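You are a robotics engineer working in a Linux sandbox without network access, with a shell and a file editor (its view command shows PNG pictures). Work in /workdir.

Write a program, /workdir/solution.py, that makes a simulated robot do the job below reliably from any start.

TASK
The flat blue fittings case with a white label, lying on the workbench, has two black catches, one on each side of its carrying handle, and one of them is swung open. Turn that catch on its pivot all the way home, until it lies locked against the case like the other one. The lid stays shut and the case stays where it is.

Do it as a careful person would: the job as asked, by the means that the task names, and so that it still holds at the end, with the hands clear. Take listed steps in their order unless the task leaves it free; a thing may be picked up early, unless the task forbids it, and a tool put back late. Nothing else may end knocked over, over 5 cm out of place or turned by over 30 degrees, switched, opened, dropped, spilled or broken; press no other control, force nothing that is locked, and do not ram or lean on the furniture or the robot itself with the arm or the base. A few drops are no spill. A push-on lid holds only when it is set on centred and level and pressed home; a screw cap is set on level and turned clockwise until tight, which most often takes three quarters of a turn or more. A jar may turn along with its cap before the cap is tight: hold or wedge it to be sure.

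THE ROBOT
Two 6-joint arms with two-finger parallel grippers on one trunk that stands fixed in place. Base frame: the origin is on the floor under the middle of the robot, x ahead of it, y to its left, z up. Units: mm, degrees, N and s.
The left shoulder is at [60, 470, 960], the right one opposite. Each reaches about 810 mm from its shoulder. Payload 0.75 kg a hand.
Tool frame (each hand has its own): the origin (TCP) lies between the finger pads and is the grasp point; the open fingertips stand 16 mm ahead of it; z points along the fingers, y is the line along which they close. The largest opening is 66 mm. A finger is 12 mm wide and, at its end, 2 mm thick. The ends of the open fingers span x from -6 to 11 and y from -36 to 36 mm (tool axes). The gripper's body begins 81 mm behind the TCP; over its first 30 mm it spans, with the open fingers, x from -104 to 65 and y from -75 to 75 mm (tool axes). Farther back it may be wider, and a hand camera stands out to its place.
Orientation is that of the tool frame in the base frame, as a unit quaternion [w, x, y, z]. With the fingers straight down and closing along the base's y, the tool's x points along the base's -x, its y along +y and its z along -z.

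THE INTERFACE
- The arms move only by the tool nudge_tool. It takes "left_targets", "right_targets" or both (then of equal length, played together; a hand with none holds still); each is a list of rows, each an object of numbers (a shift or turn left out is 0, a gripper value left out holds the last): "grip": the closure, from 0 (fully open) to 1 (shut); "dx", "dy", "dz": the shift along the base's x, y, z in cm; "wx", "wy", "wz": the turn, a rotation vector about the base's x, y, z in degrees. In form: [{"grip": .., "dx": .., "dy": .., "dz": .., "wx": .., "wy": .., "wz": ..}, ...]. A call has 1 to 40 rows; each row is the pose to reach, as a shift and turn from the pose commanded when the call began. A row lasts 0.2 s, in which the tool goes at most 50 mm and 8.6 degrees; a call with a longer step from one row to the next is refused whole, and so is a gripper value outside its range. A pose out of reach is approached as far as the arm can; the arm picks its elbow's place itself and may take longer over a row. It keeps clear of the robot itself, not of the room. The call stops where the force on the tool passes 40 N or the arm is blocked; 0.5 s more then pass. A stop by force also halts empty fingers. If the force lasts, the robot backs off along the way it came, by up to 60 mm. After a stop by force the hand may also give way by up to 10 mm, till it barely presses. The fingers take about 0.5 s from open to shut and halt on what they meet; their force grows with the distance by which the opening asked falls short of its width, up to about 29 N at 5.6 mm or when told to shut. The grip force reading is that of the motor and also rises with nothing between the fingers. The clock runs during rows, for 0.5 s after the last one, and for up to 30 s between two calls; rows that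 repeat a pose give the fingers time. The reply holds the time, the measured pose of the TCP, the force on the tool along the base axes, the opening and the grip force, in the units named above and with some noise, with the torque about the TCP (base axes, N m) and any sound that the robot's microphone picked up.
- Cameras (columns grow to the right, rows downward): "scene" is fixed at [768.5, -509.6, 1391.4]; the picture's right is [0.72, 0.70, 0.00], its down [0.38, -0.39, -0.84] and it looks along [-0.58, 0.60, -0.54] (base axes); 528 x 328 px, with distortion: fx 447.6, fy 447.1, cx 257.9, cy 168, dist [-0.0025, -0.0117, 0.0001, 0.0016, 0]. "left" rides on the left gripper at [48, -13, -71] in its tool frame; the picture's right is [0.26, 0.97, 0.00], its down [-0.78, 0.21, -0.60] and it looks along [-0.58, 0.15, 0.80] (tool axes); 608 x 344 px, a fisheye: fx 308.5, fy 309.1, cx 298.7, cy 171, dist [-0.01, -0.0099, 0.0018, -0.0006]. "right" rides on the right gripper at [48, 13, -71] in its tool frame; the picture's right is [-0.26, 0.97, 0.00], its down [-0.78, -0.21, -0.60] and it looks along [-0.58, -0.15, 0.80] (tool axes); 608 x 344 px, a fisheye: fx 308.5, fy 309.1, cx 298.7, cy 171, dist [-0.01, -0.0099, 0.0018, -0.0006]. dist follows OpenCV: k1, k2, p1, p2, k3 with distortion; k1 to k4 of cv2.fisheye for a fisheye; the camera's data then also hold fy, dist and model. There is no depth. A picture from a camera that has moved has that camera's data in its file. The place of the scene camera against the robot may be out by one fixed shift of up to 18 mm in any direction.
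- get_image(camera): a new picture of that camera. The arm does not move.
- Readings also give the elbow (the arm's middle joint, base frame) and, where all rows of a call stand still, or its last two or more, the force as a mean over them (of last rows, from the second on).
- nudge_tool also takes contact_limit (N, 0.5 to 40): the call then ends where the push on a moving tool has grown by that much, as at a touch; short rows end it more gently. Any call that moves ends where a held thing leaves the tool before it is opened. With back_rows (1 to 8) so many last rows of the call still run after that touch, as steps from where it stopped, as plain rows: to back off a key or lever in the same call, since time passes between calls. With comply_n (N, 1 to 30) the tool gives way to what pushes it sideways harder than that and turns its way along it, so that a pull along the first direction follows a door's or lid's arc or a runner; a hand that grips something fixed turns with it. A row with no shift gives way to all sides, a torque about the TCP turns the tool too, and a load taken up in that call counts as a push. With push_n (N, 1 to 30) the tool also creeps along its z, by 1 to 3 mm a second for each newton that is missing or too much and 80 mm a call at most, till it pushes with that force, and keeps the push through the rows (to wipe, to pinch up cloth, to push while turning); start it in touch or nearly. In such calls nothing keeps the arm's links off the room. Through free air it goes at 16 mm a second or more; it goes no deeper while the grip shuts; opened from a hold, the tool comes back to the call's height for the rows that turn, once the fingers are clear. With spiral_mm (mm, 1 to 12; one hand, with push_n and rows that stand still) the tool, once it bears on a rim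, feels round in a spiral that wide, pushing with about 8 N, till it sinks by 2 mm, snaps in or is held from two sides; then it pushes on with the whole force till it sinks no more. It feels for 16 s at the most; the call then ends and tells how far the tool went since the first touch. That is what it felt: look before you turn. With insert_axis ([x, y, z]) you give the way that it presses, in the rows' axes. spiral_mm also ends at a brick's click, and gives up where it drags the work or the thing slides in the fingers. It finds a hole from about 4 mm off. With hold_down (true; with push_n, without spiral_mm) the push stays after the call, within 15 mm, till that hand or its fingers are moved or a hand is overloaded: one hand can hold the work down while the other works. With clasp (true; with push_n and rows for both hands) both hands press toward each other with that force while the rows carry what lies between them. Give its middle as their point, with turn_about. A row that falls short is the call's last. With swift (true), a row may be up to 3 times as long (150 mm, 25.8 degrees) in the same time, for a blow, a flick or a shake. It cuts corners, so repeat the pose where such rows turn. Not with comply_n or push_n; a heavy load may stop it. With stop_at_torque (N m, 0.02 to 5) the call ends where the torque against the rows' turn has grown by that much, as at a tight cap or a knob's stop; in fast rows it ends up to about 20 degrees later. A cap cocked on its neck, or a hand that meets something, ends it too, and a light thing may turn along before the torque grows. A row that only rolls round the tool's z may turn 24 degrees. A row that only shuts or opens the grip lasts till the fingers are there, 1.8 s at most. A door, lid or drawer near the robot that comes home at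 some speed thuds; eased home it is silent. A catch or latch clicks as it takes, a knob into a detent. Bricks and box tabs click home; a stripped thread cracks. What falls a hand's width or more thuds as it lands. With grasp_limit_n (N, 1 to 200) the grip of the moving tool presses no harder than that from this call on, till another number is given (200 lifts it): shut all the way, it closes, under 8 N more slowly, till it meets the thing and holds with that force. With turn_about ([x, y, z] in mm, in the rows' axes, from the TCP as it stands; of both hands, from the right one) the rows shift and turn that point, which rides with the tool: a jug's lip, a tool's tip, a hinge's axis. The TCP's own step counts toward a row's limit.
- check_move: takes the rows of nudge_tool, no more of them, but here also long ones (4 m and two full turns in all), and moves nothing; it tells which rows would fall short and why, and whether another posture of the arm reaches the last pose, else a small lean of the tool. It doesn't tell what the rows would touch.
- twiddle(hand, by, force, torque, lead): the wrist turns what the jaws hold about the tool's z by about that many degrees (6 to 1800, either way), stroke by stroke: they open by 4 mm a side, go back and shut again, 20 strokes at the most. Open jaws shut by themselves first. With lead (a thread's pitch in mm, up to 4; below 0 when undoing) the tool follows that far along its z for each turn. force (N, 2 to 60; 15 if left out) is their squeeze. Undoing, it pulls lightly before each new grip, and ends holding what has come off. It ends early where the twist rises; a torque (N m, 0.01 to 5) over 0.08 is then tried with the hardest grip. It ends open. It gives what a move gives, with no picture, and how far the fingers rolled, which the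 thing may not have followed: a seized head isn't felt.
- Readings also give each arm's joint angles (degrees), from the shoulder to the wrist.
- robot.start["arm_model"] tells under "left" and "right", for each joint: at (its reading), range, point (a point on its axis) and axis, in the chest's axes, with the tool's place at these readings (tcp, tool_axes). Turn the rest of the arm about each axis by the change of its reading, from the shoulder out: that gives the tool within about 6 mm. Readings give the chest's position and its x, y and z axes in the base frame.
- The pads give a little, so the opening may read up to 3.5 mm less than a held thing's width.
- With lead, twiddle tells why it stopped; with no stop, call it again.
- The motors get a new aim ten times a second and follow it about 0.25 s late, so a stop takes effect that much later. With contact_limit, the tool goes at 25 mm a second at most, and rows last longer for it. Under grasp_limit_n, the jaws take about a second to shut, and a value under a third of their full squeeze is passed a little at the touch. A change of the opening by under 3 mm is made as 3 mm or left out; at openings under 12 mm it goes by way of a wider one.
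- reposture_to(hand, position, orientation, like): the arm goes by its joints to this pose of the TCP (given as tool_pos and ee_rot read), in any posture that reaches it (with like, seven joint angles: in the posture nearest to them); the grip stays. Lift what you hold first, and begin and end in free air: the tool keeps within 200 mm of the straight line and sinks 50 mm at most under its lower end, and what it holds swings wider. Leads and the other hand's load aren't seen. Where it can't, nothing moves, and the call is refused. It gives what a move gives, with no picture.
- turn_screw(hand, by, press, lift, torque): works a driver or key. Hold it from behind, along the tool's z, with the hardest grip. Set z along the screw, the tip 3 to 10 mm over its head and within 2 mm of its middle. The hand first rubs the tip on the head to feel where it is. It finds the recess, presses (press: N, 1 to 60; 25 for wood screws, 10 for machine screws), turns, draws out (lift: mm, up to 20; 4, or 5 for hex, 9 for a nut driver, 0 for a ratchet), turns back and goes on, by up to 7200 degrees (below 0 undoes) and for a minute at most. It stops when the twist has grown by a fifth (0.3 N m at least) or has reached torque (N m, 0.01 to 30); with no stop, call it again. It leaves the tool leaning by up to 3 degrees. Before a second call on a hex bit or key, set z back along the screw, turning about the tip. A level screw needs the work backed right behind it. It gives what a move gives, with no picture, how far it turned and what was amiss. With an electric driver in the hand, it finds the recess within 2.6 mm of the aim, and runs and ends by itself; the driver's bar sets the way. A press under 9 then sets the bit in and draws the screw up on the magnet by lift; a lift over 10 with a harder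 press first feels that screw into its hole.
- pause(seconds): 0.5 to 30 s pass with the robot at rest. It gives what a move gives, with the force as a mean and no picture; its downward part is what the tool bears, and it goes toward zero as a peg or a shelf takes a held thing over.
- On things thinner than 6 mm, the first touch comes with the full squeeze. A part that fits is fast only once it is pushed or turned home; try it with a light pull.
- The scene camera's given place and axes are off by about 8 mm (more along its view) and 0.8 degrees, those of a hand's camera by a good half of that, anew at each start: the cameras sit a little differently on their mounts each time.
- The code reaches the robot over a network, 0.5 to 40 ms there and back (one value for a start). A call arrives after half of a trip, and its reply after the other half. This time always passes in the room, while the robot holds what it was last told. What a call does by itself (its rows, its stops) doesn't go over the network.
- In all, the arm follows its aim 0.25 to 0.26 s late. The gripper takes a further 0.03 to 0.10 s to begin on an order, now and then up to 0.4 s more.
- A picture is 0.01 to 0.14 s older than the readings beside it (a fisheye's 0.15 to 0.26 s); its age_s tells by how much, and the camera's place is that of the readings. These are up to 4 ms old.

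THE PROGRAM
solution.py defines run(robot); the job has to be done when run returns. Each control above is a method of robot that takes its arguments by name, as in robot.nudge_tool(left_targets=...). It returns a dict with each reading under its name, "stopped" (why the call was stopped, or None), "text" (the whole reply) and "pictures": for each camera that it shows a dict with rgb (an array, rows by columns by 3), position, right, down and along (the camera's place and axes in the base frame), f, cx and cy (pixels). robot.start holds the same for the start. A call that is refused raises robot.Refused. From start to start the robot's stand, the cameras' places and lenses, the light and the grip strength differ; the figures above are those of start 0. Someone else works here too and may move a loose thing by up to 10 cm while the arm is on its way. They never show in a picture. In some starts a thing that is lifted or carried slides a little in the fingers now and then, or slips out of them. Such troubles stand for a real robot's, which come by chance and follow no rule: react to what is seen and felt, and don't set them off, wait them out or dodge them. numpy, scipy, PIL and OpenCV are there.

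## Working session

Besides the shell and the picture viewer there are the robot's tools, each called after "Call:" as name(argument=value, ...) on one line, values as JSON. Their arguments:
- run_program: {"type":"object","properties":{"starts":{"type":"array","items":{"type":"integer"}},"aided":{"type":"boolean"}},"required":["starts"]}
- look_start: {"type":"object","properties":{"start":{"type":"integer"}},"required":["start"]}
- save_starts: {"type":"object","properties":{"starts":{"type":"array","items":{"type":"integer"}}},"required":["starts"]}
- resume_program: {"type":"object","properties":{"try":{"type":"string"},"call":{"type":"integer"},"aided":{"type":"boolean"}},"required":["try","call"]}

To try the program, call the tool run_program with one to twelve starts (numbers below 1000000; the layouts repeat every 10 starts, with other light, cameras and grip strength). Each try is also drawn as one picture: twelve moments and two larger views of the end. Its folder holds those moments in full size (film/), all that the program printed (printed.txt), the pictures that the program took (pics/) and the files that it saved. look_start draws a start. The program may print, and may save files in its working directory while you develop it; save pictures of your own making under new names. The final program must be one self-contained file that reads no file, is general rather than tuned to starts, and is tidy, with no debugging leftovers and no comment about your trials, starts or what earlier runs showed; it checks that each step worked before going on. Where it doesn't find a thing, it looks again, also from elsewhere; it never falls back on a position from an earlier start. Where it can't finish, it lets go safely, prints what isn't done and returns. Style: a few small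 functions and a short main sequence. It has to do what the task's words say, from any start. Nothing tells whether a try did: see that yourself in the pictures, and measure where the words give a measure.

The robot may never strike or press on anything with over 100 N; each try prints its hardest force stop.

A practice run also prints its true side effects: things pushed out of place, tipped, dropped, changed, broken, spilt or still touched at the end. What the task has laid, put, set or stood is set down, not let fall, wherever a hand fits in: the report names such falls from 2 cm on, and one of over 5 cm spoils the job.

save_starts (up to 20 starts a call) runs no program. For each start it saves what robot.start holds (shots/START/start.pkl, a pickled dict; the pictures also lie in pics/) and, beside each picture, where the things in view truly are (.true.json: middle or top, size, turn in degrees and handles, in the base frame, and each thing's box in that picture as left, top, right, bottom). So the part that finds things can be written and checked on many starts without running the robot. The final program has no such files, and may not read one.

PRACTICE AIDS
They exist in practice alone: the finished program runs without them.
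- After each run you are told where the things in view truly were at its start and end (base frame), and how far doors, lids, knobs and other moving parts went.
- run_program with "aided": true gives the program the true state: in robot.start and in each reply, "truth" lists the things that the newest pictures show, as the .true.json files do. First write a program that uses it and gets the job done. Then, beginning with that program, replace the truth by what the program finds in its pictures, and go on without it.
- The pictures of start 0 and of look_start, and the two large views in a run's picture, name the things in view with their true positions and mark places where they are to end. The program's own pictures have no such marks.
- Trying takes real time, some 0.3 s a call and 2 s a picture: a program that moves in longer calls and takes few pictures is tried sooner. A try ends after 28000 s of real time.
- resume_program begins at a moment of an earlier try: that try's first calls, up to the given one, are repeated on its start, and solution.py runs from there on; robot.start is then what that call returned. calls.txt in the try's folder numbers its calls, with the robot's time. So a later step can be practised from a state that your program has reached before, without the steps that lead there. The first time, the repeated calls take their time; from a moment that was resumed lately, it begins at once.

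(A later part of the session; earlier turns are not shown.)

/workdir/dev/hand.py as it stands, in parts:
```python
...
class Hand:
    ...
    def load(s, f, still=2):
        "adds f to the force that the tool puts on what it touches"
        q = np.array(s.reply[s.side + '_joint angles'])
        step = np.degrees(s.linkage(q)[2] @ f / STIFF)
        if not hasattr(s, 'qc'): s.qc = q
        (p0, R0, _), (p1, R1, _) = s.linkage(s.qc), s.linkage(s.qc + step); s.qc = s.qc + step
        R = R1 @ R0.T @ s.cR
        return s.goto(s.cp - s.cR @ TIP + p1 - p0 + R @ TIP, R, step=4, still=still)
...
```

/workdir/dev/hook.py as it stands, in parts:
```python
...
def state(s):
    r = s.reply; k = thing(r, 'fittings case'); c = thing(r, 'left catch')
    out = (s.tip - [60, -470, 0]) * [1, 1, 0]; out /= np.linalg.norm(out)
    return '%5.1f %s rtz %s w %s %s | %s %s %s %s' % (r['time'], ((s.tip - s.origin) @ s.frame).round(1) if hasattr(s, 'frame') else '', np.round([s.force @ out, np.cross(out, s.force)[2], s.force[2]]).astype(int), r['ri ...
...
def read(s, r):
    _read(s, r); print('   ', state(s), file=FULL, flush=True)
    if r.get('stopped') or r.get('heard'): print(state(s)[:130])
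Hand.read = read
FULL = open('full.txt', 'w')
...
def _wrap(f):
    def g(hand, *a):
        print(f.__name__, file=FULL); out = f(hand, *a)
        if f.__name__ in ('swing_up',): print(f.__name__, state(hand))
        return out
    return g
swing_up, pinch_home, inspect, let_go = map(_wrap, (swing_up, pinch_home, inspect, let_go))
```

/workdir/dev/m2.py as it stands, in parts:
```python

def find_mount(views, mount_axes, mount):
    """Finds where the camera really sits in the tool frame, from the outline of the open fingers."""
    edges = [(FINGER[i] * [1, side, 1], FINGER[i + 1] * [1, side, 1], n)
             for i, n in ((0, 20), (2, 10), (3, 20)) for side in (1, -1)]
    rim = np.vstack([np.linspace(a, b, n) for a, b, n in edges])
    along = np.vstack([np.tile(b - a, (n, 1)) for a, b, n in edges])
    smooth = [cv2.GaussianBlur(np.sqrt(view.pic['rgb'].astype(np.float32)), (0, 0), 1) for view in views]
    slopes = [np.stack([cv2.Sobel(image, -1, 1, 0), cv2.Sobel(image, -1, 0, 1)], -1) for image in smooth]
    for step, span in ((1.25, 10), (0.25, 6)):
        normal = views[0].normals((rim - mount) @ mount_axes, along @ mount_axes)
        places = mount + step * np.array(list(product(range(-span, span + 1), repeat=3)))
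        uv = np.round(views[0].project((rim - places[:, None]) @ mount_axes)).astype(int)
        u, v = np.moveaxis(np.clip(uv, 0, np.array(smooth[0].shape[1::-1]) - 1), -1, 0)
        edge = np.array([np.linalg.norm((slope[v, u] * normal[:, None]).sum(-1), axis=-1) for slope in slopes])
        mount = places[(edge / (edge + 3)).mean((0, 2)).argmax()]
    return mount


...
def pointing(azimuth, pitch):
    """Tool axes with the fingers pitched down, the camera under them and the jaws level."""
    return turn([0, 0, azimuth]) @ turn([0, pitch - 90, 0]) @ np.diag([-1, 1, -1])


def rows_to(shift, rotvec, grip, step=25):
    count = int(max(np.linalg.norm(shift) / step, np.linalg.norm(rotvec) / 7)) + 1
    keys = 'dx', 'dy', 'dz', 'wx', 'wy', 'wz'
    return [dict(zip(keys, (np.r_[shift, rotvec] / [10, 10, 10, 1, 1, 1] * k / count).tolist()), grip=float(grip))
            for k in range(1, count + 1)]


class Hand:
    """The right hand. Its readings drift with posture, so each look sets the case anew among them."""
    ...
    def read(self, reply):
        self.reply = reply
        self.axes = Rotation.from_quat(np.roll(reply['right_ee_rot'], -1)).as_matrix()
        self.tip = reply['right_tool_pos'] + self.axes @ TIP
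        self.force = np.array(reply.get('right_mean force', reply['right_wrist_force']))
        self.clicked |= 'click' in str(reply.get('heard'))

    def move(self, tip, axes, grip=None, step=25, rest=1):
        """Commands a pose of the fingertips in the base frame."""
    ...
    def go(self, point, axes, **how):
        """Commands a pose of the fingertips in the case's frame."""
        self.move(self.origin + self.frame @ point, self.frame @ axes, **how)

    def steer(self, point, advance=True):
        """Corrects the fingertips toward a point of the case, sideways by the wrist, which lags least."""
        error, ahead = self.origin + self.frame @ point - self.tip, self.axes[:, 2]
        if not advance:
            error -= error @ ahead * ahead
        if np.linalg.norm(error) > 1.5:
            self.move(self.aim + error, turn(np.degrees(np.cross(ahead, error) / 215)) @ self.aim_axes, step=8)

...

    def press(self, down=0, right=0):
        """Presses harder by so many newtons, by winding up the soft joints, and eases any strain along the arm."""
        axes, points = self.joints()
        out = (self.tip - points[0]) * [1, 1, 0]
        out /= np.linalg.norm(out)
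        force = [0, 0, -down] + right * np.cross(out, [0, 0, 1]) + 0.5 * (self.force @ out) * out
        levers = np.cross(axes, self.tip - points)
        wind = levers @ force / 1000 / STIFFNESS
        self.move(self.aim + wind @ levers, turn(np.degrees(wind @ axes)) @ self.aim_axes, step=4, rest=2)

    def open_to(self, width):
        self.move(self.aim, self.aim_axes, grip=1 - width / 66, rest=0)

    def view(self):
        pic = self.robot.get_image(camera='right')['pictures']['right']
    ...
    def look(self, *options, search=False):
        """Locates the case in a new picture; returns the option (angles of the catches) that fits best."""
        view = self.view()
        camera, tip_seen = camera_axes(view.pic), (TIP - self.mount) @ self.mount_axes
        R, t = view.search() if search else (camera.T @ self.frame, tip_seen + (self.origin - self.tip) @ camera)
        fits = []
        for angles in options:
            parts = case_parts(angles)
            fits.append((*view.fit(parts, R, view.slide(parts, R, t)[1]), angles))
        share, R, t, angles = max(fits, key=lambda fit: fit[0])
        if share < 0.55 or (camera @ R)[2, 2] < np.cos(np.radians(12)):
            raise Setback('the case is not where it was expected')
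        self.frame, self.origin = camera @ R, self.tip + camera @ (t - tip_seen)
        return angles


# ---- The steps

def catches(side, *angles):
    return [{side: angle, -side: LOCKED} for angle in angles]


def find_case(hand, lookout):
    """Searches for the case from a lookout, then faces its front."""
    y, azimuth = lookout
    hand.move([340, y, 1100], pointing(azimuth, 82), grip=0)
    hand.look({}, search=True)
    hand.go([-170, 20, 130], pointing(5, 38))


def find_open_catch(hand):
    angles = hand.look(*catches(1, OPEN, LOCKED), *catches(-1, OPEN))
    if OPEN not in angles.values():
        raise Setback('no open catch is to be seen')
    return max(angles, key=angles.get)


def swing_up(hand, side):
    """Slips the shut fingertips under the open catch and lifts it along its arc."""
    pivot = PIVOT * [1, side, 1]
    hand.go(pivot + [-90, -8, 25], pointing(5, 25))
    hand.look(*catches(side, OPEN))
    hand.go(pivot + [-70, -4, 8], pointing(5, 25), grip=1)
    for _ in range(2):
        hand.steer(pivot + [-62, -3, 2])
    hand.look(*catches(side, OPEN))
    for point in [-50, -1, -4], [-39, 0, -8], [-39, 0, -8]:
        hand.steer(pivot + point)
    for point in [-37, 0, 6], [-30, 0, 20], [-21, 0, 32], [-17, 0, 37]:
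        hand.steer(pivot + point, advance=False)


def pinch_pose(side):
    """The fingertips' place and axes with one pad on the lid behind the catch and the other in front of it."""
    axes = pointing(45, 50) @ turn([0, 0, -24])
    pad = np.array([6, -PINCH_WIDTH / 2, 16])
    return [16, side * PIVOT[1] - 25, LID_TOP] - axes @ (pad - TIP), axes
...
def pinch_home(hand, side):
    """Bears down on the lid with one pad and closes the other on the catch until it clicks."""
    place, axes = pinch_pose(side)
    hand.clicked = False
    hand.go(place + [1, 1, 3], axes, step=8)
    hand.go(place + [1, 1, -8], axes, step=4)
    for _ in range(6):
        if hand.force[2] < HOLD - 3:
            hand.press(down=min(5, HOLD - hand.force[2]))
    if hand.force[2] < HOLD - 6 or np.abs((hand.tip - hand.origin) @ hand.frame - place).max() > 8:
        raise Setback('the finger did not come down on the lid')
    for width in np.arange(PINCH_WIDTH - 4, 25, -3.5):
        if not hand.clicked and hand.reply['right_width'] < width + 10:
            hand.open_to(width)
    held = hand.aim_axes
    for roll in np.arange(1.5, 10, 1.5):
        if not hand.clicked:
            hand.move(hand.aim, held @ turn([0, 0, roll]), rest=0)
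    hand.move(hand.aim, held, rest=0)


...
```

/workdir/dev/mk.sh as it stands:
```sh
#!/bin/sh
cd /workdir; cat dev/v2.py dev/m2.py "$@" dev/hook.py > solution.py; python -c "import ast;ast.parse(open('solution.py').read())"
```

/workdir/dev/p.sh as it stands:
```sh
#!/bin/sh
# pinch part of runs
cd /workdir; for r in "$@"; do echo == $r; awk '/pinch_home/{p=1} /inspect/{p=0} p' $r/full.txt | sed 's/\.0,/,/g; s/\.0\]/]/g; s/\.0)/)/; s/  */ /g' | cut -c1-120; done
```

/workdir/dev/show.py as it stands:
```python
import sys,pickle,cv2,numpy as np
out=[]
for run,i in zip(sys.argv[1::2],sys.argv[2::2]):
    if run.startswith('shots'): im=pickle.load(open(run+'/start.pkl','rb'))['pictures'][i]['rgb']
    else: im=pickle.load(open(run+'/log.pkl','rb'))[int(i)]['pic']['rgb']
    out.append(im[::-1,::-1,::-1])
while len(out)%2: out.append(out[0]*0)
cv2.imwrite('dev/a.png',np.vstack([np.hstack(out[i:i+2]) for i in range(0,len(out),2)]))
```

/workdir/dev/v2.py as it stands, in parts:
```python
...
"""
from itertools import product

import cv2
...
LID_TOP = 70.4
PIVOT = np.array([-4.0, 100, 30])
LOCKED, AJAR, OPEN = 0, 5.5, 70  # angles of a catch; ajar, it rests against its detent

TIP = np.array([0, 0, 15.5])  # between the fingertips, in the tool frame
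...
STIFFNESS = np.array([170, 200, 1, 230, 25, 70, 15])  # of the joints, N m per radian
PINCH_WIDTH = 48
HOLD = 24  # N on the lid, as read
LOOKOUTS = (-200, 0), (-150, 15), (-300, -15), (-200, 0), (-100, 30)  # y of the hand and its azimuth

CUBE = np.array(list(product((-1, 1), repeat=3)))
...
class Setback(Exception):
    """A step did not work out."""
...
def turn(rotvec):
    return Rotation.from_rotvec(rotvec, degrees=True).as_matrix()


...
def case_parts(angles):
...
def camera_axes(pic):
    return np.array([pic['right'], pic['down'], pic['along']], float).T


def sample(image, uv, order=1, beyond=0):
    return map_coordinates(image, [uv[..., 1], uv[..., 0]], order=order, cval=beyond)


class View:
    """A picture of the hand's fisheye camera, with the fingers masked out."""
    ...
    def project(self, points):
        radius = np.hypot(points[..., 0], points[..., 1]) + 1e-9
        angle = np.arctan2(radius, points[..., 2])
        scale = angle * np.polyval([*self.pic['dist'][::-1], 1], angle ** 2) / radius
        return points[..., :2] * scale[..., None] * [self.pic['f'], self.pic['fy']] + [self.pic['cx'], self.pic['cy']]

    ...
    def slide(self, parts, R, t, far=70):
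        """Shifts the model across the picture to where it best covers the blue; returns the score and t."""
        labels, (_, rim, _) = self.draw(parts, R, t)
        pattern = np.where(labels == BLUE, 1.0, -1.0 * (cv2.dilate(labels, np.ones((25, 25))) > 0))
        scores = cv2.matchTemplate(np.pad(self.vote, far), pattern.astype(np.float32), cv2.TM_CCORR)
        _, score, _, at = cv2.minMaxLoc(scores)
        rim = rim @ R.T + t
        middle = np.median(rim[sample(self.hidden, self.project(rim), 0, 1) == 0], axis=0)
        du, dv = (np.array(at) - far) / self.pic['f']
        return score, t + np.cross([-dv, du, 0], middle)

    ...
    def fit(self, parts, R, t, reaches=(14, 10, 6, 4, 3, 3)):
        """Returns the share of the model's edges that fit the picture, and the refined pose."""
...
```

```bash
cd /workdir; grep LOOK runs/020_start4/full.txt | cat -n | grep '\[\]' | cut -c1-140; python - <<'EOF'
import pickle
L=pickle.load(open('runs/020_start4/log.pkl','rb'))
print([i for i,l in enumerate(L) if l['options']==({},)])
EOF
```

```text
     1	  LOOK [([], np.float64(0.89))] tip [-259.   -55.5  235.8] diff [-259.   -55.5  235.8] true 70.0
     9	  LOOK [([], np.float64(0.93))] tip [-258.    16.9  225.6] diff [ -0.6 -11.3  -4.5] true 5.5
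    13	  LOOK [([], np.float64(0.23))] tip [-263.7 -120.8  250.4] diff [0. 0. 0.] true 5.5
    14	  LOOK [([], np.float64(0.84))] tip [-265.   -34.7  258.8] diff [ -2.8 -10.   -1. ] true 5.5
    18	  LOOK [([], np.float64(0.37))] tip [-253.3   78.9  242.4] diff [0. 0. 0.] true 5.5
[0, 8, 12, 13, 17]
```

```bash
cd /workdir; python dev/show.py runs/020_start4 0 runs/020_start4 8 runs/020_start4 12 runs/020_start4 17 runs/022_start0 0 runs/022_start0 1
```

```text
(no output)
```

View /workdir/dev/a.png

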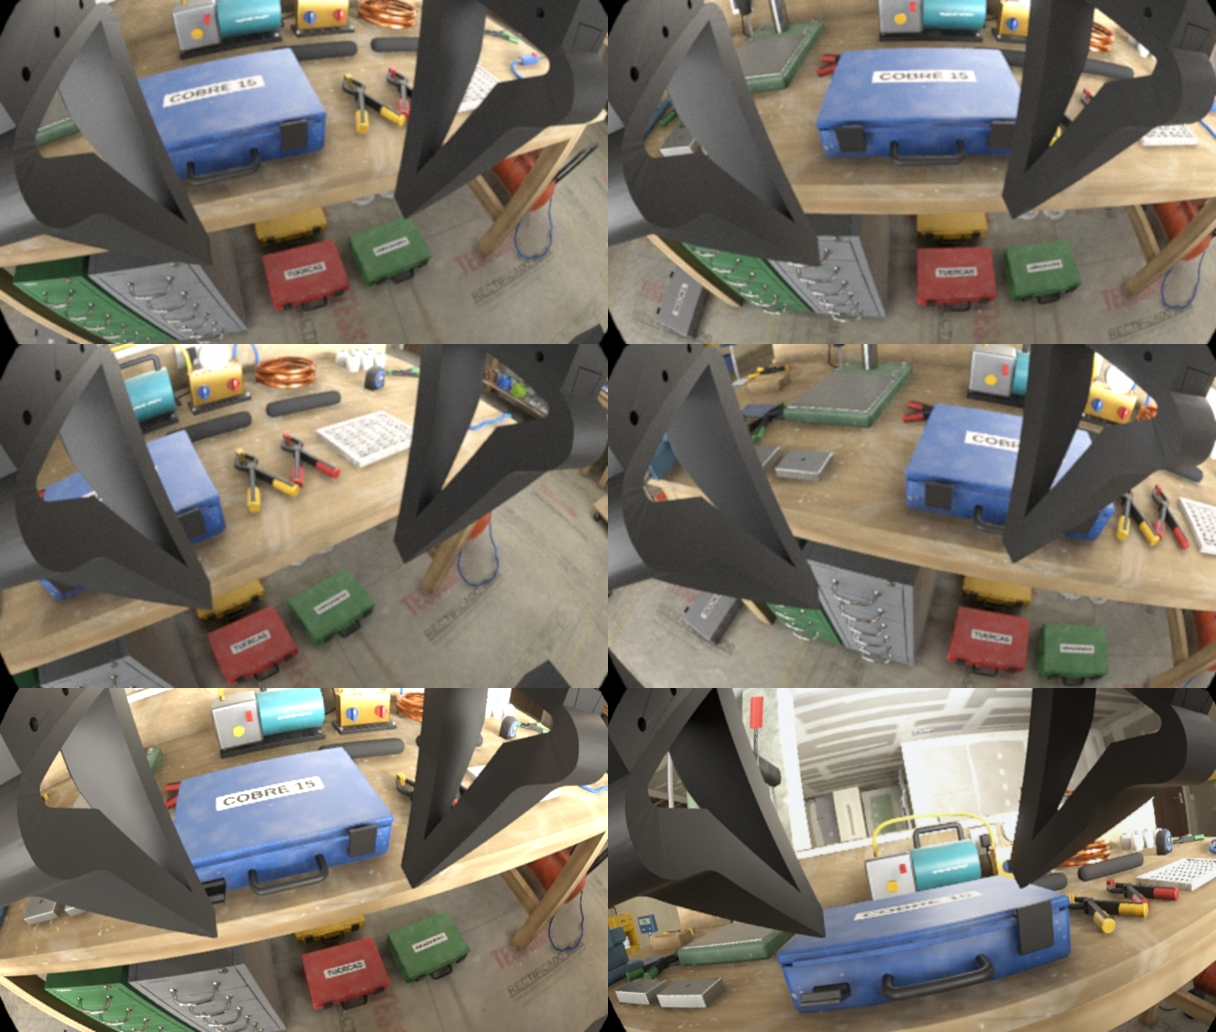

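```bash
cd /workdir; cp dev/v2.py dev/v2_old.py; cp dev/m2.py dev/m2_old.py; python - <<'EOF'
v=open('dev/v2.py').read()
v=v.replace("from itertools import product\n","from contextlib import suppress\nfrom itertools import product\n")
v=v.replace("""PINCH_WIDTH = 48
HOLD = 24  # N on the lid, as read
LOOKOUTS = (-200, 0), (-150, 15), (-300, -15), (-200, 0), (-100, 30)  # y of the hand and its azimuth
""","""PINCH_OPEN, PINCH_SHUT = 1 - 48 / 66, 1 - 27 / 66  # grips; shut, the pad still stays on the lid
HOLD = 21  # N on the lid; with the joints' friction, more would set off the stop on force
LOOKOUTS = (-190, 5), (-150, 12), (-230, 0), (-100, 12), (-280, 0), (-170, 3)  # y of the hand and its azimuth
""")
v=v.replace("""        rim = rim @ R.T + t
        middle = np.median(rim[sample(self.hidden, self.project(rim), 0, 1) == 0], axis=0)
""","""        rim = rim @ R.T + t
        in_view = sample(self.hidden, self.project(rim), 0, 1) == 0
        middle = np.median(rim[in_view], axis=0) if in_view.any() else t
""")
open('dev/v2.py','w').write(v)
m=open('dev/m2.py').read()
m=m.replace("def press(self, down=0, right=0):\n        \"\"\"Presses harder by so many newtons","def press(self, newtons):\n        \"\"\"Presses down harder by so many newtons")
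m=m.replace("force = [0, 0, -down] + right * np.cross(out, [0, 0, 1]) + 0.5 * (self.force @ out) * out","force = [0, 0, -newtons] + 0.5 * (self.force @ out) * out")
m=m.replace('''    def open_to(self, width):
        self.move(self.aim, self.aim_axes, grip=1 - width / 66, rest=0)

''','')
m=m[:m.index('# ---- The steps')]+'''# ---- The steps

def catches(side, *angles):
    return [{side: angle, -side: LOCKED} for angle in angles]


def make_room(robot):
    """Draws the idle left hand out of the right arm's way."""
    if robot.nudge_tool(left_targets=rows_to([-30, 80, 30], [0, 0, 0], 0))['stopped']:
        print('The left hand was stopped short.')


def find_case(hand, y, azimuth):
    """Searches for the case from a lookout, then faces its front."""
    hand.move([340, y, 1100], pointing(azimuth, 82), grip=0)
    hand.look({}, search=True)
    hand.go([-170, 20, 130], pointing(azimuth, 38))


def find_open_catch(hand):
    angles = hand.look(*catches(1, OPEN, LOCKED), *catches(-1, OPEN))
    if OPEN not in angles.values():
        raise Setback('no open catch is to be seen')
    return max(angles, key=angles.get)


def swing_up(hand, side):
    """Slips the shut fingertips under the open catch and lifts it along its arc."""
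    pivot, options = PIVOT * [1, side, 1], catches(side, OPEN, HALFWAY, AJAR)
    hand.go(pivot + [-90, -8, 25], pointing(5, 25))
    if hand.look(*options)[side] == AJAR:
        return
    hand.go(pivot + [-70, -4, 8], pointing(5, 25), grip=1)
    for _ in range(2):
        hand.steer(pivot + [-62, -3, 2])
    hand.look(*options)
    for point in [-50, -1, -4], [-39, 0, -8], [-39, 0, -8]:
        hand.steer(pivot + point)
    for point in [-37, 0, 6], [-30, 0, 20], [-21, 0, 32], [-17, 0, 37]:
        hand.steer(pivot + point, advance=False)


def pinch_pose(side):
    """The fingertips' place and axes with one pad on the lid behind the catch and the other in front of it."""
    axes = pointing(47, 51) @ turn([0, 0, -20])
    pad = np.array([6, -33 * (1 - PINCH_OPEN), 16])
    return [16, side * PIVOT[1] - 25, LID_TOP] - axes @ (pad - TIP), axes


def inspect(hand, side):
    """Returns the angle of the raised catch, seen edge-on from just above it."""
    place, axes = pinch_pose(side)
    hand.go(place + [-70, -60, 55], pointing(15, 45))
    hand.go(place + [-45, -45, 28], axes, grip=PINCH_OPEN)
    if hand.look(*catches(side, LOCKED, AJAR, HALFWAY, OPEN))[side] > AJAR:
        raise Setback('the catch did not swing up')
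    hand.go(place + [-12, -12, 14], axes)
    return hand.look(*catches(side, AJAR, LOCKED))[side]


def bear_on_lid(hand, side):
    """Sets one pad on the lid behind the catch and presses it down, so that it grips."""
    place, axes = pinch_pose(side)
    hand.go(place + [1, 1, 3], axes, step=8)
    hand.go(place + [1, 1, -8], axes, step=4)
    for _ in range(6):
        if hand.force[2] < HOLD - 2:
            hand.press(min(5, HOLD - hand.force[2]))
    if hand.force[2] < HOLD - 6 or np.abs((hand.tip - hand.origin) @ hand.frame - place).max() > 8:
        raise Setback('the finger did not come down on the lid')


def pinch_home(hand):
    """Closes the other pad on the catch and twists it against the catch until that clicks."""
    held = hand.aim_axes
    axis = held[:, 2] + [0, 0, -0.8]
    for angle in range(2, 17, 2):
        hand.move(hand.aim, turn(angle * axis / np.linalg.norm(axis)) @ held, grip=PINCH_SHUT, rest=0)
        if hand.clicked:
            break
    hand.move(hand.aim, held, step=8, rest=0)


def let_go(hand):
    """Opens a pinch, then takes the load off the lid and lifts the hand clear."""
    for _ in range(3):
        with suppress(Setback):
            if hand.grip < 1 and hand.reply['right_width'] < 45:
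                hand.move(hand.aim, hand.aim_axes, grip=PINCH_OPEN, rest=0)
            hand.move(hand.tip + [0, 0, 80], hand.axes)
            hand.move(hand.aim + [-40, -20, 20], hand.aim_axes)
            return


def lock(hand, side):
    """Presses the raised catch until it is seen locked, after a click or after two presses."""
    for presses in range(3):
        if inspect(hand, side) == LOCKED and (hand.clicked or presses == 2):
            return
        if presses < 2:
            bear_on_lid(hand, side)
            pinch_home(hand)
            let_go(hand)
    raise Setback('the catch did not lock')


def run(robot):
    make_room(robot)
    hand, side = Hand(robot), None
    for lookout in LOOKOUTS:
        try:
            find_case(hand, *lookout)
            side = side or find_open_catch(hand)
            swing_up(hand, side)
            lock(hand, side)
            print('The catch is locked.')
            return
        except (Setback, robot.Refused) as why:
            print('Setback:', why)
        finally:
            let_go(hand)
    print('Not done: the catch is not locked.')
'''
m=m.replace("hand.move(hand.aim, held, step=8, rest=0)","hand.move(hand.aim, held, rest=0)")
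open('dev/m2.py','w').write(m)
v=open('dev/v2.py').read()
v=v.replace("LOCKED, AJAR, OPEN = 0, 5.5, 70 ","LOCKED, AJAR, HALFWAY, OPEN = 0, 5.5, 35, 70 ")
open('dev/v2.py','w').write(v)
h=open('dev/hook.py').read()
h=h.replace("swing_up, pinch_home, inspect, let_go = map(_wrap, (swing_up, pinch_home, inspect, let_go))","swing_up, bear_on_lid, pinch_home, inspect, let_go = map(_wrap, (swing_up, bear_on_lid, pinch_home, inspect, let_go))")
h=h.replace("        if f.__name__ in ('swing_up',): print(f.__name__, state(hand))\n","")
h=h.replace("    if r.get('stopped') or r.get('heard'): print(state(s)[:130])\n","    if r.get('stopped'): print(state(s)[:130])\n")
open('dev/hook.py','w').write(h)
EOF
sed -i 's#/pinch_home/{p=1}#/bear_on_lid/{p=1}#' dev/p.sh
cat > dev/s.sh <<'EOF'
#!/bin/sh
# one-glance summary of runs: look scores, pinch steps
cd /workdir; for r in "$@"; do echo == $r; python - $r <<'PY'
import sys,re
t=open(sys.argv[1]+'/full.txt').read().split('\n')
print(' looks',' | '.join('/'.join(re.findall(r', (0\.\d+|0\.0)\)',l)) for l in t if 'LOOK' in l))
on=False;last=''
for l in t:
    if l.startswith('pinch_home'): on=True; print('  ',re.sub(r' +',' ',last).replace('.0,',',').replace('.0]',']')[:110]); continue
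    if l.startswith('let_go'): on=False
    if on: print('   >',re.sub(r' +',' ',l).replace('.0,',',').replace('.0]',']')[:110])
    last=l
PY
done
EOF
chmod +x dev/s.sh; dev/mk.sh
```

```text
(no output)
```

Call:
run_program(starts=[1,2,5,6,7,8], aided=true)

```text
start 1: the program ran to its end; ended at 57 s after 45 calls; force stops 1, the hardest at 40 N; side effects: none; picture: runs/023_start1/film.png
truly, at the start (base frame, mm): copper fittings case left catch middle [571.0, -50.0, 890.0], turned to 70.0 degrees (shut 0.0, open 70.0); copper fittings case right catch middle [588.0, -250.0, 913.0], turned to 0.0 degrees (shut 0.0, open 70.0); copper fittings case lid middle [708.0, -150.0, 923.0], turned to -0.0 degrees (shut 0.0, open 110.0); fittings case middle [688.0, -150.0, 887.0], turned -90.0 degrees; aluminium foot block middle [650.0, 180.0, 870.0], turned -87.0 degrees
truly, at the end (base frame, mm): copper fittings case left catch middle [588.0, -48.0, 913.0], turned to 0.0 degrees (shut 0.0, open 70.0); copper fittings case right catch middle [587.0, -248.0, 913.0], turned to 0.0 degrees (shut 0.0, open 70.0); copper fittings case lid middle [708.0, -149.0, 923.0], turned to -0.0 degrees (shut 0.0, open 110.0); fittings case middle [688.0, -148.0, 887.0], turned -90.0 degrees; aluminium foot block middle [650.0, 180.0, 870.0], turned -87.0 degrees; spring clamp middle [873.0, -20.0, 870.0], turned -85.0 degrees; spring clamp middle [699.0, -416.0, 870.0], turned 2.0 degrees; first clamp jaw middle [902.0, -10.0, 871.0], turned to -0.0 degrees (shut 0.0, open 36.0); aluminium foot block middle [650.0, 300.0, 870.0], turned -89.0 degrees
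truly, parts that move: copper fittings case left catch turns from 0 (shut) to 70 (open) degrees: 70 at the start, -0 to 70 on the way, 0 at the end; copper fittings case right catch turns from 0 (shut) to 70 (open) degrees: 0 at the start, 0 to 0 on the way, 0 at the end; copper fittings case lid turns from 0 (shut) to 110 (open) degrees: -0 at the start, -0 to -0 on the way, -0 at the end; second clamp jaw turns from 0 (shut) to 36 (open) degrees: -0 at the start, -0 to -0 on the way, -0 at the end; first clamp jaw turns from 0 (shut) to 36 (open) degrees: -0 at the start, -0 to -0 on the way, -0 at the end; second top drawer slides from 0 (shut) to 315 (open) mm: 0 at the start, 0 to 0 on the way, 0 at the end; vacuum pump switch turns from 0 (shut) to 44 (open) degrees: -0 at the start, -0 to -0 on the way, -0 at the end; third clamp jaw turns from 0 (shut) to 36 (open) degrees: -0 at the start, -0 to -0 on the way, -0 at the end
 36.7 [-2.6 87.1 73. ] rtz [-8  1 -1] w 34.0 0.0 tq -0.07 roll 4.4 | -0.0 ([688.0, -148.0], -90.0) stopped in row 1 (right hand): 
Setback: the arm was stopped
The catch is locked.

start 2: the program ran to its end; ended at 48 s after 39 calls; force stops 0; side effects: none; picture: runs/023_start2/film.png
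truly, at the start (base frame, mm): copper fittings case left catch middle [521.0, -50.0, 890.0], turned to 70.0 degrees (shut 0.0, open 70.0); copper fittings case right catch middle [538.0, -250.0, 913.0], turned to 0.0 degrees (shut 0.0, open 70.0); copper fittings case lid middle [658.0, -150.0, 923.0], turned to -0.0 degrees (shut 0.0, open 110.0); fittings case middle [637.0, -150.0, 887.0], turned -90.0 degrees; second clamp jaw middle [641.0, -387.0, 871.0], turned to -0.0 degrees (shut 0.0, open 36.0); aluminium foot block middle [600.0, 180.0, 870.0], turned -87.0 degrees; spring clamp middle [649.0, -416.0, 870.0], turned 2.0 degrees; aluminium foot block middle [600.0, 300.0, 870.0], turned -89.0 degrees; third clamp jaw middle [653.0, -480.0, 871.0], turned to -0.0 degrees (shut 0.0, open 36.0)
truly, at the end (base frame, mm): copper fittings case left catch middle [537.0, -50.0, 913.0], turned to 0.0 degrees (shut 0.0, open 70.0); copper fittings case right catch middle [537.0, -250.0, 913.0], turned to 0.0 degrees (shut 0.0, open 70.0); copper fittings case lid middle [658.0, -150.0, 923.0], turned to -0.0 degrees (shut 0.0, open 110.0); fittings case middle [637.0, -150.0, 887.0], turned -90.0 degrees; aluminium foot block middle [600.0, 180.0, 870.0], turned -87.0 degrees; second clamp jaw middle [641.0, -387.0, 871.0], turned to -0.0 degrees (shut 0.0, open 36.0); spring clamp middle [649.0, -416.0, 870.0], turned 2.0 degrees; spring clamp middle [823.0, -20.0, 870.0], turned -85.0 degrees; first clamp jaw middle [852.0, -11.0, 871.0], turned to -0.0 degrees (shut 0.0, open 36.0); aluminium foot block middle [600.0, 300.0, 870.0], turned -89.0 degrees; third clamp jaw middle [653.0, -480.0, 871.0], turned to -0.0 degrees (shut 0.0, open 36.0)
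truly, parts that move: copper fittings case left catch turns from 0 (shut) to 70 (open) degrees: 70 at the start, -0 to 70 on the way, 0 at the end; copper fittings case right catch turns from 0 (shut) to 70 (open) degrees: 0 at the start, 0 to 0 on the way, 0 at the end; copper fittings case lid turns from 0 (shut) to 110 (open) degrees: -0 at the start, -0 to -0 on the way, -0 at the end; second clamp jaw turns from 0 (shut) to 36 (open) degrees: -0 at the start, -0 to -0 on the way, -0 at the end; third clamp jaw turns from 0 (shut) to 36 (open) degrees: -0 at the start, -0 to -0 on the way, -0 at the end; first clamp jaw turns from 0 (shut) to 36 (open) degrees: -0 at the start, -0 to -0 on the way, -0 at the end; second top drawer slides from 0 (shut) to 315 (open) mm: 0 at the start, 0 to 0 on the way, 0 at the end; vacuum pump switch turns from 0 (shut) to 44 (open) degrees: -0 at the start, -0 to -0 on the way, -0 at the end
The catch is locked.

start 5: the program ran to its end; ended at 44 s after 37 calls; force stops 0; side effects: none; picture: runs/023_start5/film.png
truly, at the start (base frame, mm): copper fittings case left catch middle [521.0, -50.0, 890.0], turned to 70.0 degrees (shut 0.0, open 70.0); copper fittings case right catch middle [538.0, -250.0, 913.0], turned to 0.0 degrees (shut 0.0, open 70.0); copper fittings case lid middle [658.0, -150.0, 923.0], turned to -0.0 degrees (shut 0.0, open 110.0); fittings case middle [637.0, -150.0, 887.0], turned -90.0 degrees; aluminium foot block middle [600.0, 180.0, 870.0], turned -87.0 degrees; aluminium foot block middle [600.0, 300.0, 870.0], turned -89.0 degrees; second clamp jaw middle [641.0, -387.0, 871.0], turned to -0.0 degrees (shut 0.0, open 36.0)
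truly, at the end (base frame, mm): copper fittings case left catch middle [540.0, -49.0, 913.0], turned to 0.0 degrees (shut 0.0, open 70.0); copper fittings case right catch middle [539.0, -249.0, 913.0], turned to 0.0 degrees (shut 0.0, open 70.0); copper fittings case lid middle [660.0, -150.0, 923.0], turned to -0.0 degrees (shut 0.0, open 110.0); fittings case middle [639.0, -150.0, 887.0], turned -90.0 degrees; aluminium foot block middle [600.0, 180.0, 870.0], turned -87.0 degrees; second clamp jaw middle [641.0, -387.0, 871.0], turned to -0.0 degrees (shut 0.0, open 36.0); spring clamp middle [823.0, -20.0, 870.0], turned -85.0 degrees; first clamp jaw middle [852.0, -11.0, 871.0], turned to -0.0 degrees (shut 0.0, open 36.0); aluminium foot block middle [600.0, 300.0, 870.0], turned -89.0 degrees
truly, parts that move: copper fittings case left catch turns from 0 (shut) to 70 (open) degrees: 70 at the start, -0 to 70 on the way, 0 at the end; copper fittings case right catch turns from 0 (shut) to 70 (open) degrees: 0 at the start, 0 to 0 on the way, 0 at the end; copper fittings case lid turns from 0 (shut) to 110 (open) degrees: -0 at the start, -0 to -0 on the way, -0 at the end; second clamp jaw turns from 0 (shut) to 36 (open) degrees: -0 at the start, -0 to -0 on the way, -0 at the end; first clamp jaw turns from 0 (shut) to 36 (open) degrees: -0 at the start, -0 to -0 on the way, -0 at the end; second top drawer slides from 0 (shut) to 315 (open) mm: 0 at the start, 0 to 0 on the way, 0 at the end; vacuum pump switch turns from 0 (shut) to 44 (open) degrees: -0 at the start, -0 to -0 on the way, -0 at the end; drill chuck turns from 0 (shut) to 360 (open) degrees: 0 at the start, 0 to 0 on the way, 0 at the end
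The catch is locked.

start 6: the program ran to its end; ended at 44 s after 37 calls; force stops 0; side effects: none; picture: runs/023_start6/film.png
truly, at the start (base frame, mm): copper fittings case left catch middle [521.0, -100.0, 890.0], turned to 70.0 degrees (shut 0.0, open 70.0); copper fittings case right catch middle [538.0, -300.0, 913.0], turned to 0.0 degrees (shut 0.0, open 70.0); aluminium foot block middle [600.0, 130.0, 870.0], turned -87.0 degrees; copper fittings case lid middle [658.0, -200.0, 923.0], turned to -0.0 degrees (shut 0.0, open 110.0); fittings case middle [637.0, -200.0, 887.0], turned -90.0 degrees; aluminium foot block middle [600.0, 250.0, 870.0], turned -89.0 degrees
truly, at the end (base frame, mm): copper fittings case left catch middle [540.0, -99.0, 913.0], turned to 0.0 degrees (shut 0.0, open 70.0); copper fittings case right catch middle [538.0, -299.0, 913.0], turned to 0.0 degrees (shut 0.0, open 70.0); copper fittings case lid middle [660.0, -200.0, 923.0], turned to -0.0 degrees (shut 0.0, open 110.0); fittings case middle [639.0, -199.0, 887.0], turned -90.0 degrees; aluminium foot block middle [600.0, 130.0, 870.0], turned -87.0 degrees; second clamp jaw middle [641.0, -437.0, 871.0], turned to -0.0 degrees (shut 0.0, open 36.0); spring clamp middle [823.0, -70.0, 870.0], turned -85.0 degrees; spring clamp middle [649.0, -466.0, 870.0], turned 2.0 degrees; first clamp jaw middle [852.0, -61.0, 871.0], turned to -0.0 degrees (shut 0.0, open 36.0); aluminium foot block middle [600.0, 250.0, 870.0], turned -89.0 degrees; third clamp jaw middle [653.0, -530.0, 871.0], turned to -0.0 degrees (shut 0.0, open 36.0)
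truly, parts that move: copper fittings case left catch turns from 0 (shut) to 70 (open) degrees: 70 at the start, -0 to 70 on the way, 0 at the end; copper fittings case right catch turns from 0 (shut) to 70 (open) degrees: 0 at the start, 0 to 0 on the way, 0 at the end; copper fittings case lid turns from 0 (shut) to 110 (open) degrees: -0 at the start, -0 to -0 on the way, -0 at the end; second clamp jaw turns from 0 (shut) to 36 (open) degrees: -0 at the start, -0 to -0 on the way, -0 at the end; first clamp jaw turns from 0 (shut) to 36 (open) degrees: -0 at the start, -0 to -0 on the way, -0 at the end; second top drawer slides from 0 (shut) to 315 (open) mm: 0 at the start, 0 to 0 on the way, 0 at the end; third clamp jaw turns from 0 (shut) to 36 (open) degrees: -0 at the start, -0 to -0 on the way, -0 at the end; vacuum pump switch turns from 0 (shut) to 44 (open) degrees: -0 at the start, -0 to -0 on the way, -0 at the end
The catch is locked.

start 7: the program ran to its end; ended at 46 s after 38 calls; force stops 0; side effects: none; picture: runs/023_start7/film.png
truly, at the start (base frame, mm): copper fittings case left catch middle [571.0, -50.0, 890.0], turned to 70.0 degrees (shut 0.0, open 70.0); copper fittings case right catch middle [588.0, -250.0, 913.0], turned to 0.0 degrees (shut 0.0, open 70.0); copper fittings case lid middle [708.0, -150.0, 923.0], turned to -0.0 degrees (shut 0.0, open 110.0); aluminium foot block middle [650.0, 180.0, 870.0], turned -87.0 degrees; fittings case middle [688.0, -150.0, 887.0], turned -90.0 degrees
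truly, at the end (base frame, mm): copper fittings case left catch middle [591.0, -48.0, 913.0], turned to 0.0 degrees (shut 0.0, open 70.0); copper fittings case lid middle [710.0, -149.0, 923.0], turned to -0.0 degrees (shut 0.0, open 110.0); fittings case middle [690.0, -148.0, 887.0], turned -91.0 degrees; aluminium foot block middle [650.0, 180.0, 870.0], turned -87.0 degrees; spring clamp middle [873.0, -20.0, 870.0], turned -85.0 degrees; spring clamp middle [699.0, -416.0, 870.0], turned 2.0 degrees; first clamp jaw middle [902.0, -10.0, 871.0], turned to -0.0 degrees (shut 0.0, open 36.0); third clamp jaw middle [703.0, -479.0, 871.0], turned to -0.0 degrees (shut 0.0, open 36.0); aluminium foot block middle [650.0, 300.0, 870.0], turned -89.0 degrees
truly, parts that move: copper fittings case left catch turns from 0 (shut) to 70 (open) degrees: 70 at the start, -0 to 70 on the way, 0 at the end; copper fittings case right catch turns from 0 (shut) to 70 (open) degrees: 0 at the start, 0 to 0 on the way, 0 at the end; copper fittings case lid turns from 0 (shut) to 110 (open) degrees: -0 at the start, -0 to -0 on the way, -0 at the end; second clamp jaw turns from 0 (shut) to 36 (open) degrees: -0 at the start, -0 to -0 on the way, -0 at the end; first clamp jaw turns from 0 (shut) to 36 (open) degrees: -0 at the start, -0 to -0 on the way, -0 at the end; second top drawer slides from 0 (shut) to 315 (open) mm: 0 at the start, 0 to 0 on the way, 0 at the end; vacuum pump switch turns from 0 (shut) to 44 (open) degrees: -0 at the start, -0 to -0 on the way, -0 at the end; third clamp jaw turns from 0 (shut) to 36 (open) degrees: -0 at the start, -0 to -0 on the way, -0 at the end
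The catch is locked.

start 8: the program ran to its end; ended at 49 s after 40 calls; force stops 0; side effects: none; picture: runs/023_start8/film.png
truly, at the start (base frame, mm): copper fittings case left catch middle [521.0, -50.0, 890.0], turned to 70.0 degrees (shut 0.0, open 70.0); copper fittings case right catch middle [538.0, -250.0, 913.0], turned to 0.0 degrees (shut 0.0, open 70.0); aluminium foot block middle [600.0, 180.0, 870.0], turned -87.0 degrees; copper fittings case lid middle [658.0, -150.0, 923.0], turned to -0.0 degrees (shut 0.0, open 110.0); fittings case middle [637.0, -150.0, 887.0], turned -90.0 degrees; aluminium foot block middle [600.0, 300.0, 870.0], turned -89.0 degrees
truly, at the end (base frame, mm): copper fittings case left catch middle [537.0, -51.0, 913.0], turned to 0.0 degrees (shut 0.0, open 70.0); copper fittings case right catch middle [538.0, -251.0, 913.0], turned to 0.0 degrees (shut 0.0, open 70.0); copper fittings case lid middle [658.0, -150.0, 923.0], turned to -0.0 degrees (shut 0.0, open 110.0); fittings case middle [637.0, -151.0, 887.0], turned -90.0 degrees; aluminium foot block middle [600.0, 180.0, 870.0], turned -87.0 degrees; spring clamp middle [823.0, -20.0, 870.0], turned -85.0 degrees; first clamp jaw middle [852.0, -11.0, 871.0], turned to -0.0 degrees (shut 0.0, open 36.0); aluminium foot block middle [600.0, 300.0, 870.0], turned -89.0 degrees
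truly, parts that move: copper fittings case left catch turns from 0 (shut) to 70 (open) degrees: 70 at the start, -0 to 70 on the way, 0 at the end; copper fittings case right catch turns from 0 (shut) to 70 (open) degrees: 0 at the start, 0 to 0 on the way, 0 at the end; copper fittings case lid turns from 0 (shut) to 110 (open) degrees: -0 at the start, -0 to -0 on the way, -0 at the end; second clamp jaw turns from 0 (shut) to 36 (open) degrees: -0 at the start, -0 to -0 on the way, -0 at the end; third clamp jaw turns from 0 (shut) to 36 (open) degrees: -0 at the start, -0 to -0 on the way, -0 at the end; first clamp jaw turns from 0 (shut) to 36 (open) degrees: -0 at the start, -0 to -0 on the way, -0 at the end; second top drawer slides from 0 (shut) to 315 (open) mm: 0 at the start, 0 to 0 on the way, 0 at the end; vacuum pump switch turns from 0 (shut) to 44 (open) degrees: -0 at the start, -0 to -0 on the way, -0 at the end
The catch is locked.
```

```bash
cd /workdir; dev/s.sh runs/023*
```

```text
== runs/023_start1
 looks 0.95 | 0.8/0.7/0.59 | 0.85/0.71/0.66 | 0.87/0.86/0.88 | 0.73/0.82/0.6/0.49 | 0.83/0.64 | 0.86 | 0.69/0.69/0.81 | 0.8/0.69/0.58/0.53 | 0.54/0.86
    35.0 [-4.6 89. 70.3] rtz [-16 1 24] w 49.8 5.5 tq -0.48 roll 2.9 | 5.5 ([689, -149], -91.0) 
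   >  35.7 [-2.1 86.3 71.8] rtz [ 1 -3 36] w 33.7 23.2 tq -0.92 roll 2.3 | -0.0 ([687, -149], -90.0) click
   >  36.7 [-2.6 87.1 73. ] rtz [-8 1 -1] w 34.0 0.0 tq -0.07 roll 4.4 | -0.0 ([688, -148], -90.0) stopped in row 1
== runs/023_start2
 looks 0.91 | 0.78/0.69/0.58 | 0.86/0.74/0.66 | 0.88/0.86/0.87 | 0.72/0.86/0.65/0.59 | 0.82/0.59 | 0.84/0.74/0.65/0.59 | 0.51/0.78
    33.1 [-2.7 89.1 70.6] rtz [-6 1 22] w 49.2 4.0 tq -0.53 roll 2.2 | 5.5 ([640, -149], -91.0) 
   >  34.4 [-0.7 87.3 71.8] rtz [ 8 -4 31] w 34.0 22.0 tq -0.84 roll 1.8 | -0.0 ([638, -148], -90.0) click
   >  35.1 [-0.7 87.3 71.9] rtz [ 4 -2 29] w 33.8 21.7 tq -0.55 roll 4.0 | -0.0 ([638, -148], -90.0) 
== runs/023_start5
 looks 0.87 | 0.83/0.72/0.61 | 0.88/0.74/0.67 | 0.9/0.86/0.89 | 0.72/0.83/0.62/0.55 | 0.73/0.71 | 0.82/0.71/0.65/0.58 | 0.56/0.81
    29.9 [-2.1 90. 70.5] rtz [-2 0 20] w 48.2 1.5 tq -0.19 roll 1.3 | 5.4 ([638, -149], -90.0) 
   >  30.7 [-0.6 88.9 72.2] rtz [ 2 -2 25] w 32.4 16.4 tq -0.64 roll 1.4 | -0.0 ([638, -149], -90.0) click
   >  31.4 [-0.7 88.9 72.2] rtz [-4 0 21] w 32.0 15.7 tq -0.43 roll 3.1 | -0.0 ([638, -149], -90.0) 
== runs/023_start6
 looks 0.93 | 0.84/0.74/0.63 | 0.85/0.71/0.66 | 0.85/0.8/0.79 | 0.71/0.84/0.62/0.54 | 0.88/0.57 | 0.82/0.7/0.59/0.54 | 0.59/0.87
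    30.0 [-2.9 89.6 70.1] rtz [10 -1 24] w 49.3 1.8 tq -0.17 roll 1.3 | 5.4 ([640, -199], -91.0) 
   >  30.7 [-1.1 87. 71.4] rtz [ 6 -3 23] w 34.8 18.7 tq -0.71 roll 1.3 | -0.0 ([639, -198], -91.0) click
   >  31.4 [-1.6 86.8 71.5] rtz [-9 1 17] w 34.1 16.4 tq -0.49 roll 3.6 | -0.0 ([639, -198], -91.0) 
== runs/023_start7
 looks 0.94 | 0.86/0.76/0.65 | 0.84/0.72/0.65 | 0.88/0.82/0.81 | 0.68/0.82/0.66/0.56 | 0.89/0.63 | 0.83/0.69/0.59/0.53 | 0.64/0.74
    31.6 [-1.8 89.5 72. ] rtz [ 7 -1 22] w 49.3 2.8 tq -0.35 roll 1.6 | 5.5 ([690, -148], -91.0) 
   >  32.6 [-0.3 87.6 73.5] rtz [ 0 -1 24] w 32.5 16.7 tq -0.79 roll 1.3 | -0.0 ([689, -148], -90.0) click
   >  33.3 [-0.6 87.7 73.7] rtz [ 5 -1 24] w 31.9 14.5 tq -0.43 roll 3.5 | -0.0 ([689, -148], -90.0) 
== runs/023_start8
 looks 0.9 | 0.84/0.76/0.68 | 0.83/0.71/0.67 | 0.86/0.85/0.84 | 0.77/0.86/0.64/0.56 | 0.74/0.66 | 0.85/0.74/0.63/0.58 | 0.59/0.8
    34.2 [-4.4 90.7 71.7] rtz [ 5 1 26] w 49.4 2.7 tq -0.29 roll 1.7 | 5.4 ([640, -149], -91.0) 
   >  34.9 [-0.6 87.2 73.1] rtz [-4 -2 22] w 34.0 16.3 tq -0.61 roll 1.5 | -0.0 ([639, -148], -90.0) click
   >  35.6 [-0.9 87.1 73.1] rtz [-1 0 24] w 34.0 16.1 tq -0.39 roll 3.5 | -0.0 ([639, -148], -90.0) 
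```

```bash
cd /workdir; cat > dev/t3.py <<'EOF'
import sys,pickle,glob,time
exec(open('dev/v2.py').read()); exec(open('dev/m2.py').read())
rng=np.random.default_rng(int(sys.argv[1])); res={}
for run in sorted(glob.glob('runs/023*')):
    L=pickle.load(open(run+'/log.pkl','rb'))
    for i in range(1,6):
        l=L[i]; v=View(l['pic'],l['mount_axes'],l['mount'],l['grip']); _,R0,t0=l['best']
        parts=case_parts({1:70 if i<4 else 5.5,-1:0}); P=np.array([-10,100,60.])
        for k in range(5):
            a=rng.uniform(0,2*np.pi); d=rng.uniform(15,100); yaw=rng.uniform(-10,10)*rng.integers(2)
            R=R0@turn([0,0,yaw]); t=t0+R0@[d*np.cos(a),d*np.sin(a),0]
            try: s,R1,t1=v.fit(parts,R,v.slide(parts,R,t)[1])
            except Exception as e: print('EXC',repr(e)); continue
            err=np.linalg.norm(R1@P+t1-R0@P-t0); level=(camera_axes(v.pic)@R1)[2,2]>np.cos(np.radians(12))
            res.setdefault(i,[]).append((round(float(s),2)*bool(level),round(float(err)),round(d)))
for i,r in res.items():
    print(i,'good',sum(e<6 for s,e,d in r),'of',len(r),'min good share',min([s for s,e,d in r if e<6]+[9]),'wrong top',sorted([x for x in r if x[1]>=6],reverse=True)[:5])
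EOF
time python dev/t3.py 1
```

```text
1 good 16 of 30 min good share 0.78 wrong top [(0.44, 59, 85), (0.43, 32, 69), (0.41, 26, 71), (0.4, 23, 93), (0.38, 63, 97)]
2 good 9 of 30 min good share 0.84 wrong top [(0.49, 93, 98), (0.48, 73, 80), (0.46, 68, 97), (0.44, 78, 72), (0.44, 67, 86)]
3 good 11 of 30 min good share 0.75 wrong top [(0.75, 8, 56), (0.66, 19, 55), (0.62, 29, 79), (0.59, 9, 76), (0.56, 27, 37)]
4 good 14 of 30 min good share 0.82 wrong top [(0.44, 55, 94), (0.43, 74, 42), (0.37, 72, 72), (0.37, 61, 75), (0.37, 61, 61)]
5 good 10 of 30 min good share 0.73 wrong top [(0.58, 19, 60), (0.58, 19, 55), (0.52, 18, 73), (0.52, 18, 54), (0.51, 74, 90)]
real	0m19.216s
user	0m17.501s
sys	0m0.377s
```

```bash
cd /workdir; python - <<'EOF'
v=open('dev/v2.py').read()
v=v.replace("HOLD = 21  # N on the lid; with the joints' friction, more would set off the stop on force","LOADS = 19, 23  # N on the lid, press by press; with the joints' friction, more sets off the stop on force")
open('dev/v2.py','w').write(v)
m=open('dev/m2.py').read()
m=m.replace("share < 0.55","share < 0.6")
m=m.replace('''    pivot, options = PIVOT * [1, side, 1], catches(side, OPEN, HALFWAY, AJAR)
    hand.go(pivot + [-90, -8, 25], pointing(5, 25))
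    if hand.look(*options)[side] == AJAR:
        return
''','''    pivot = PIVOT * [1, side, 1]
    hand.go(pivot + [-90, -8, 25], pointing(5, 25))
    angles = hand.look(*catches(side, OPEN, HALFWAY, AJAR))
    if angles[side] == AJAR:
        return
''').replace("    hand.look(*options)\n    for point","    hand.look(angles)\n    for point")
m=m.replace("def bear_on_lid(hand, side):","def bear_on_lid(hand, side, load):").replace('''        if hand.force[2] < HOLD - 2:
            hand.press(min(5, HOLD - hand.force[2]))
    if hand.force[2] < HOLD - 6 or''','''        if hand.force[2] < load - 2:
            hand.press(min(4, load - hand.force[2]))
    if hand.force[2] < load - 6 or''')
m=m.replace('''"""Closes the other pad on the catch and twists it against the catch until that clicks."""''','''"""Closes the other pad on the catch, twists the hand for more force until it clicks, and opens."""''')
m=m.replace("    hand.move(hand.aim, held, rest=0)\n","    hand.move(hand.aim, held, grip=PINCH_OPEN, rest=0)\n")
a=m.index("def lock("); b=m.index("def run(")
m=m[:a]+'''def lock(hand, side):
    """Presses the raised catch home and checks that it lies locked."""
    for load in LOADS:
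        if inspect(hand, side) == LOCKED and hand.clicked:
            return
        bear_on_lid(hand, side, load)
        pinch_home(hand)
        let_go(hand)
    if inspect(hand, side) != LOCKED:
        raise Setback('the catch did not lock')


'''+m[b:]
open('dev/m2.py','w').write(m)
EOF
cat > dev/e2.py <<'EOF'

Hand.clicked = property(lambda s: False, lambda s, v: None)
EOF
dev/mk.sh dev/e2.py
```

```text
(no output)
```

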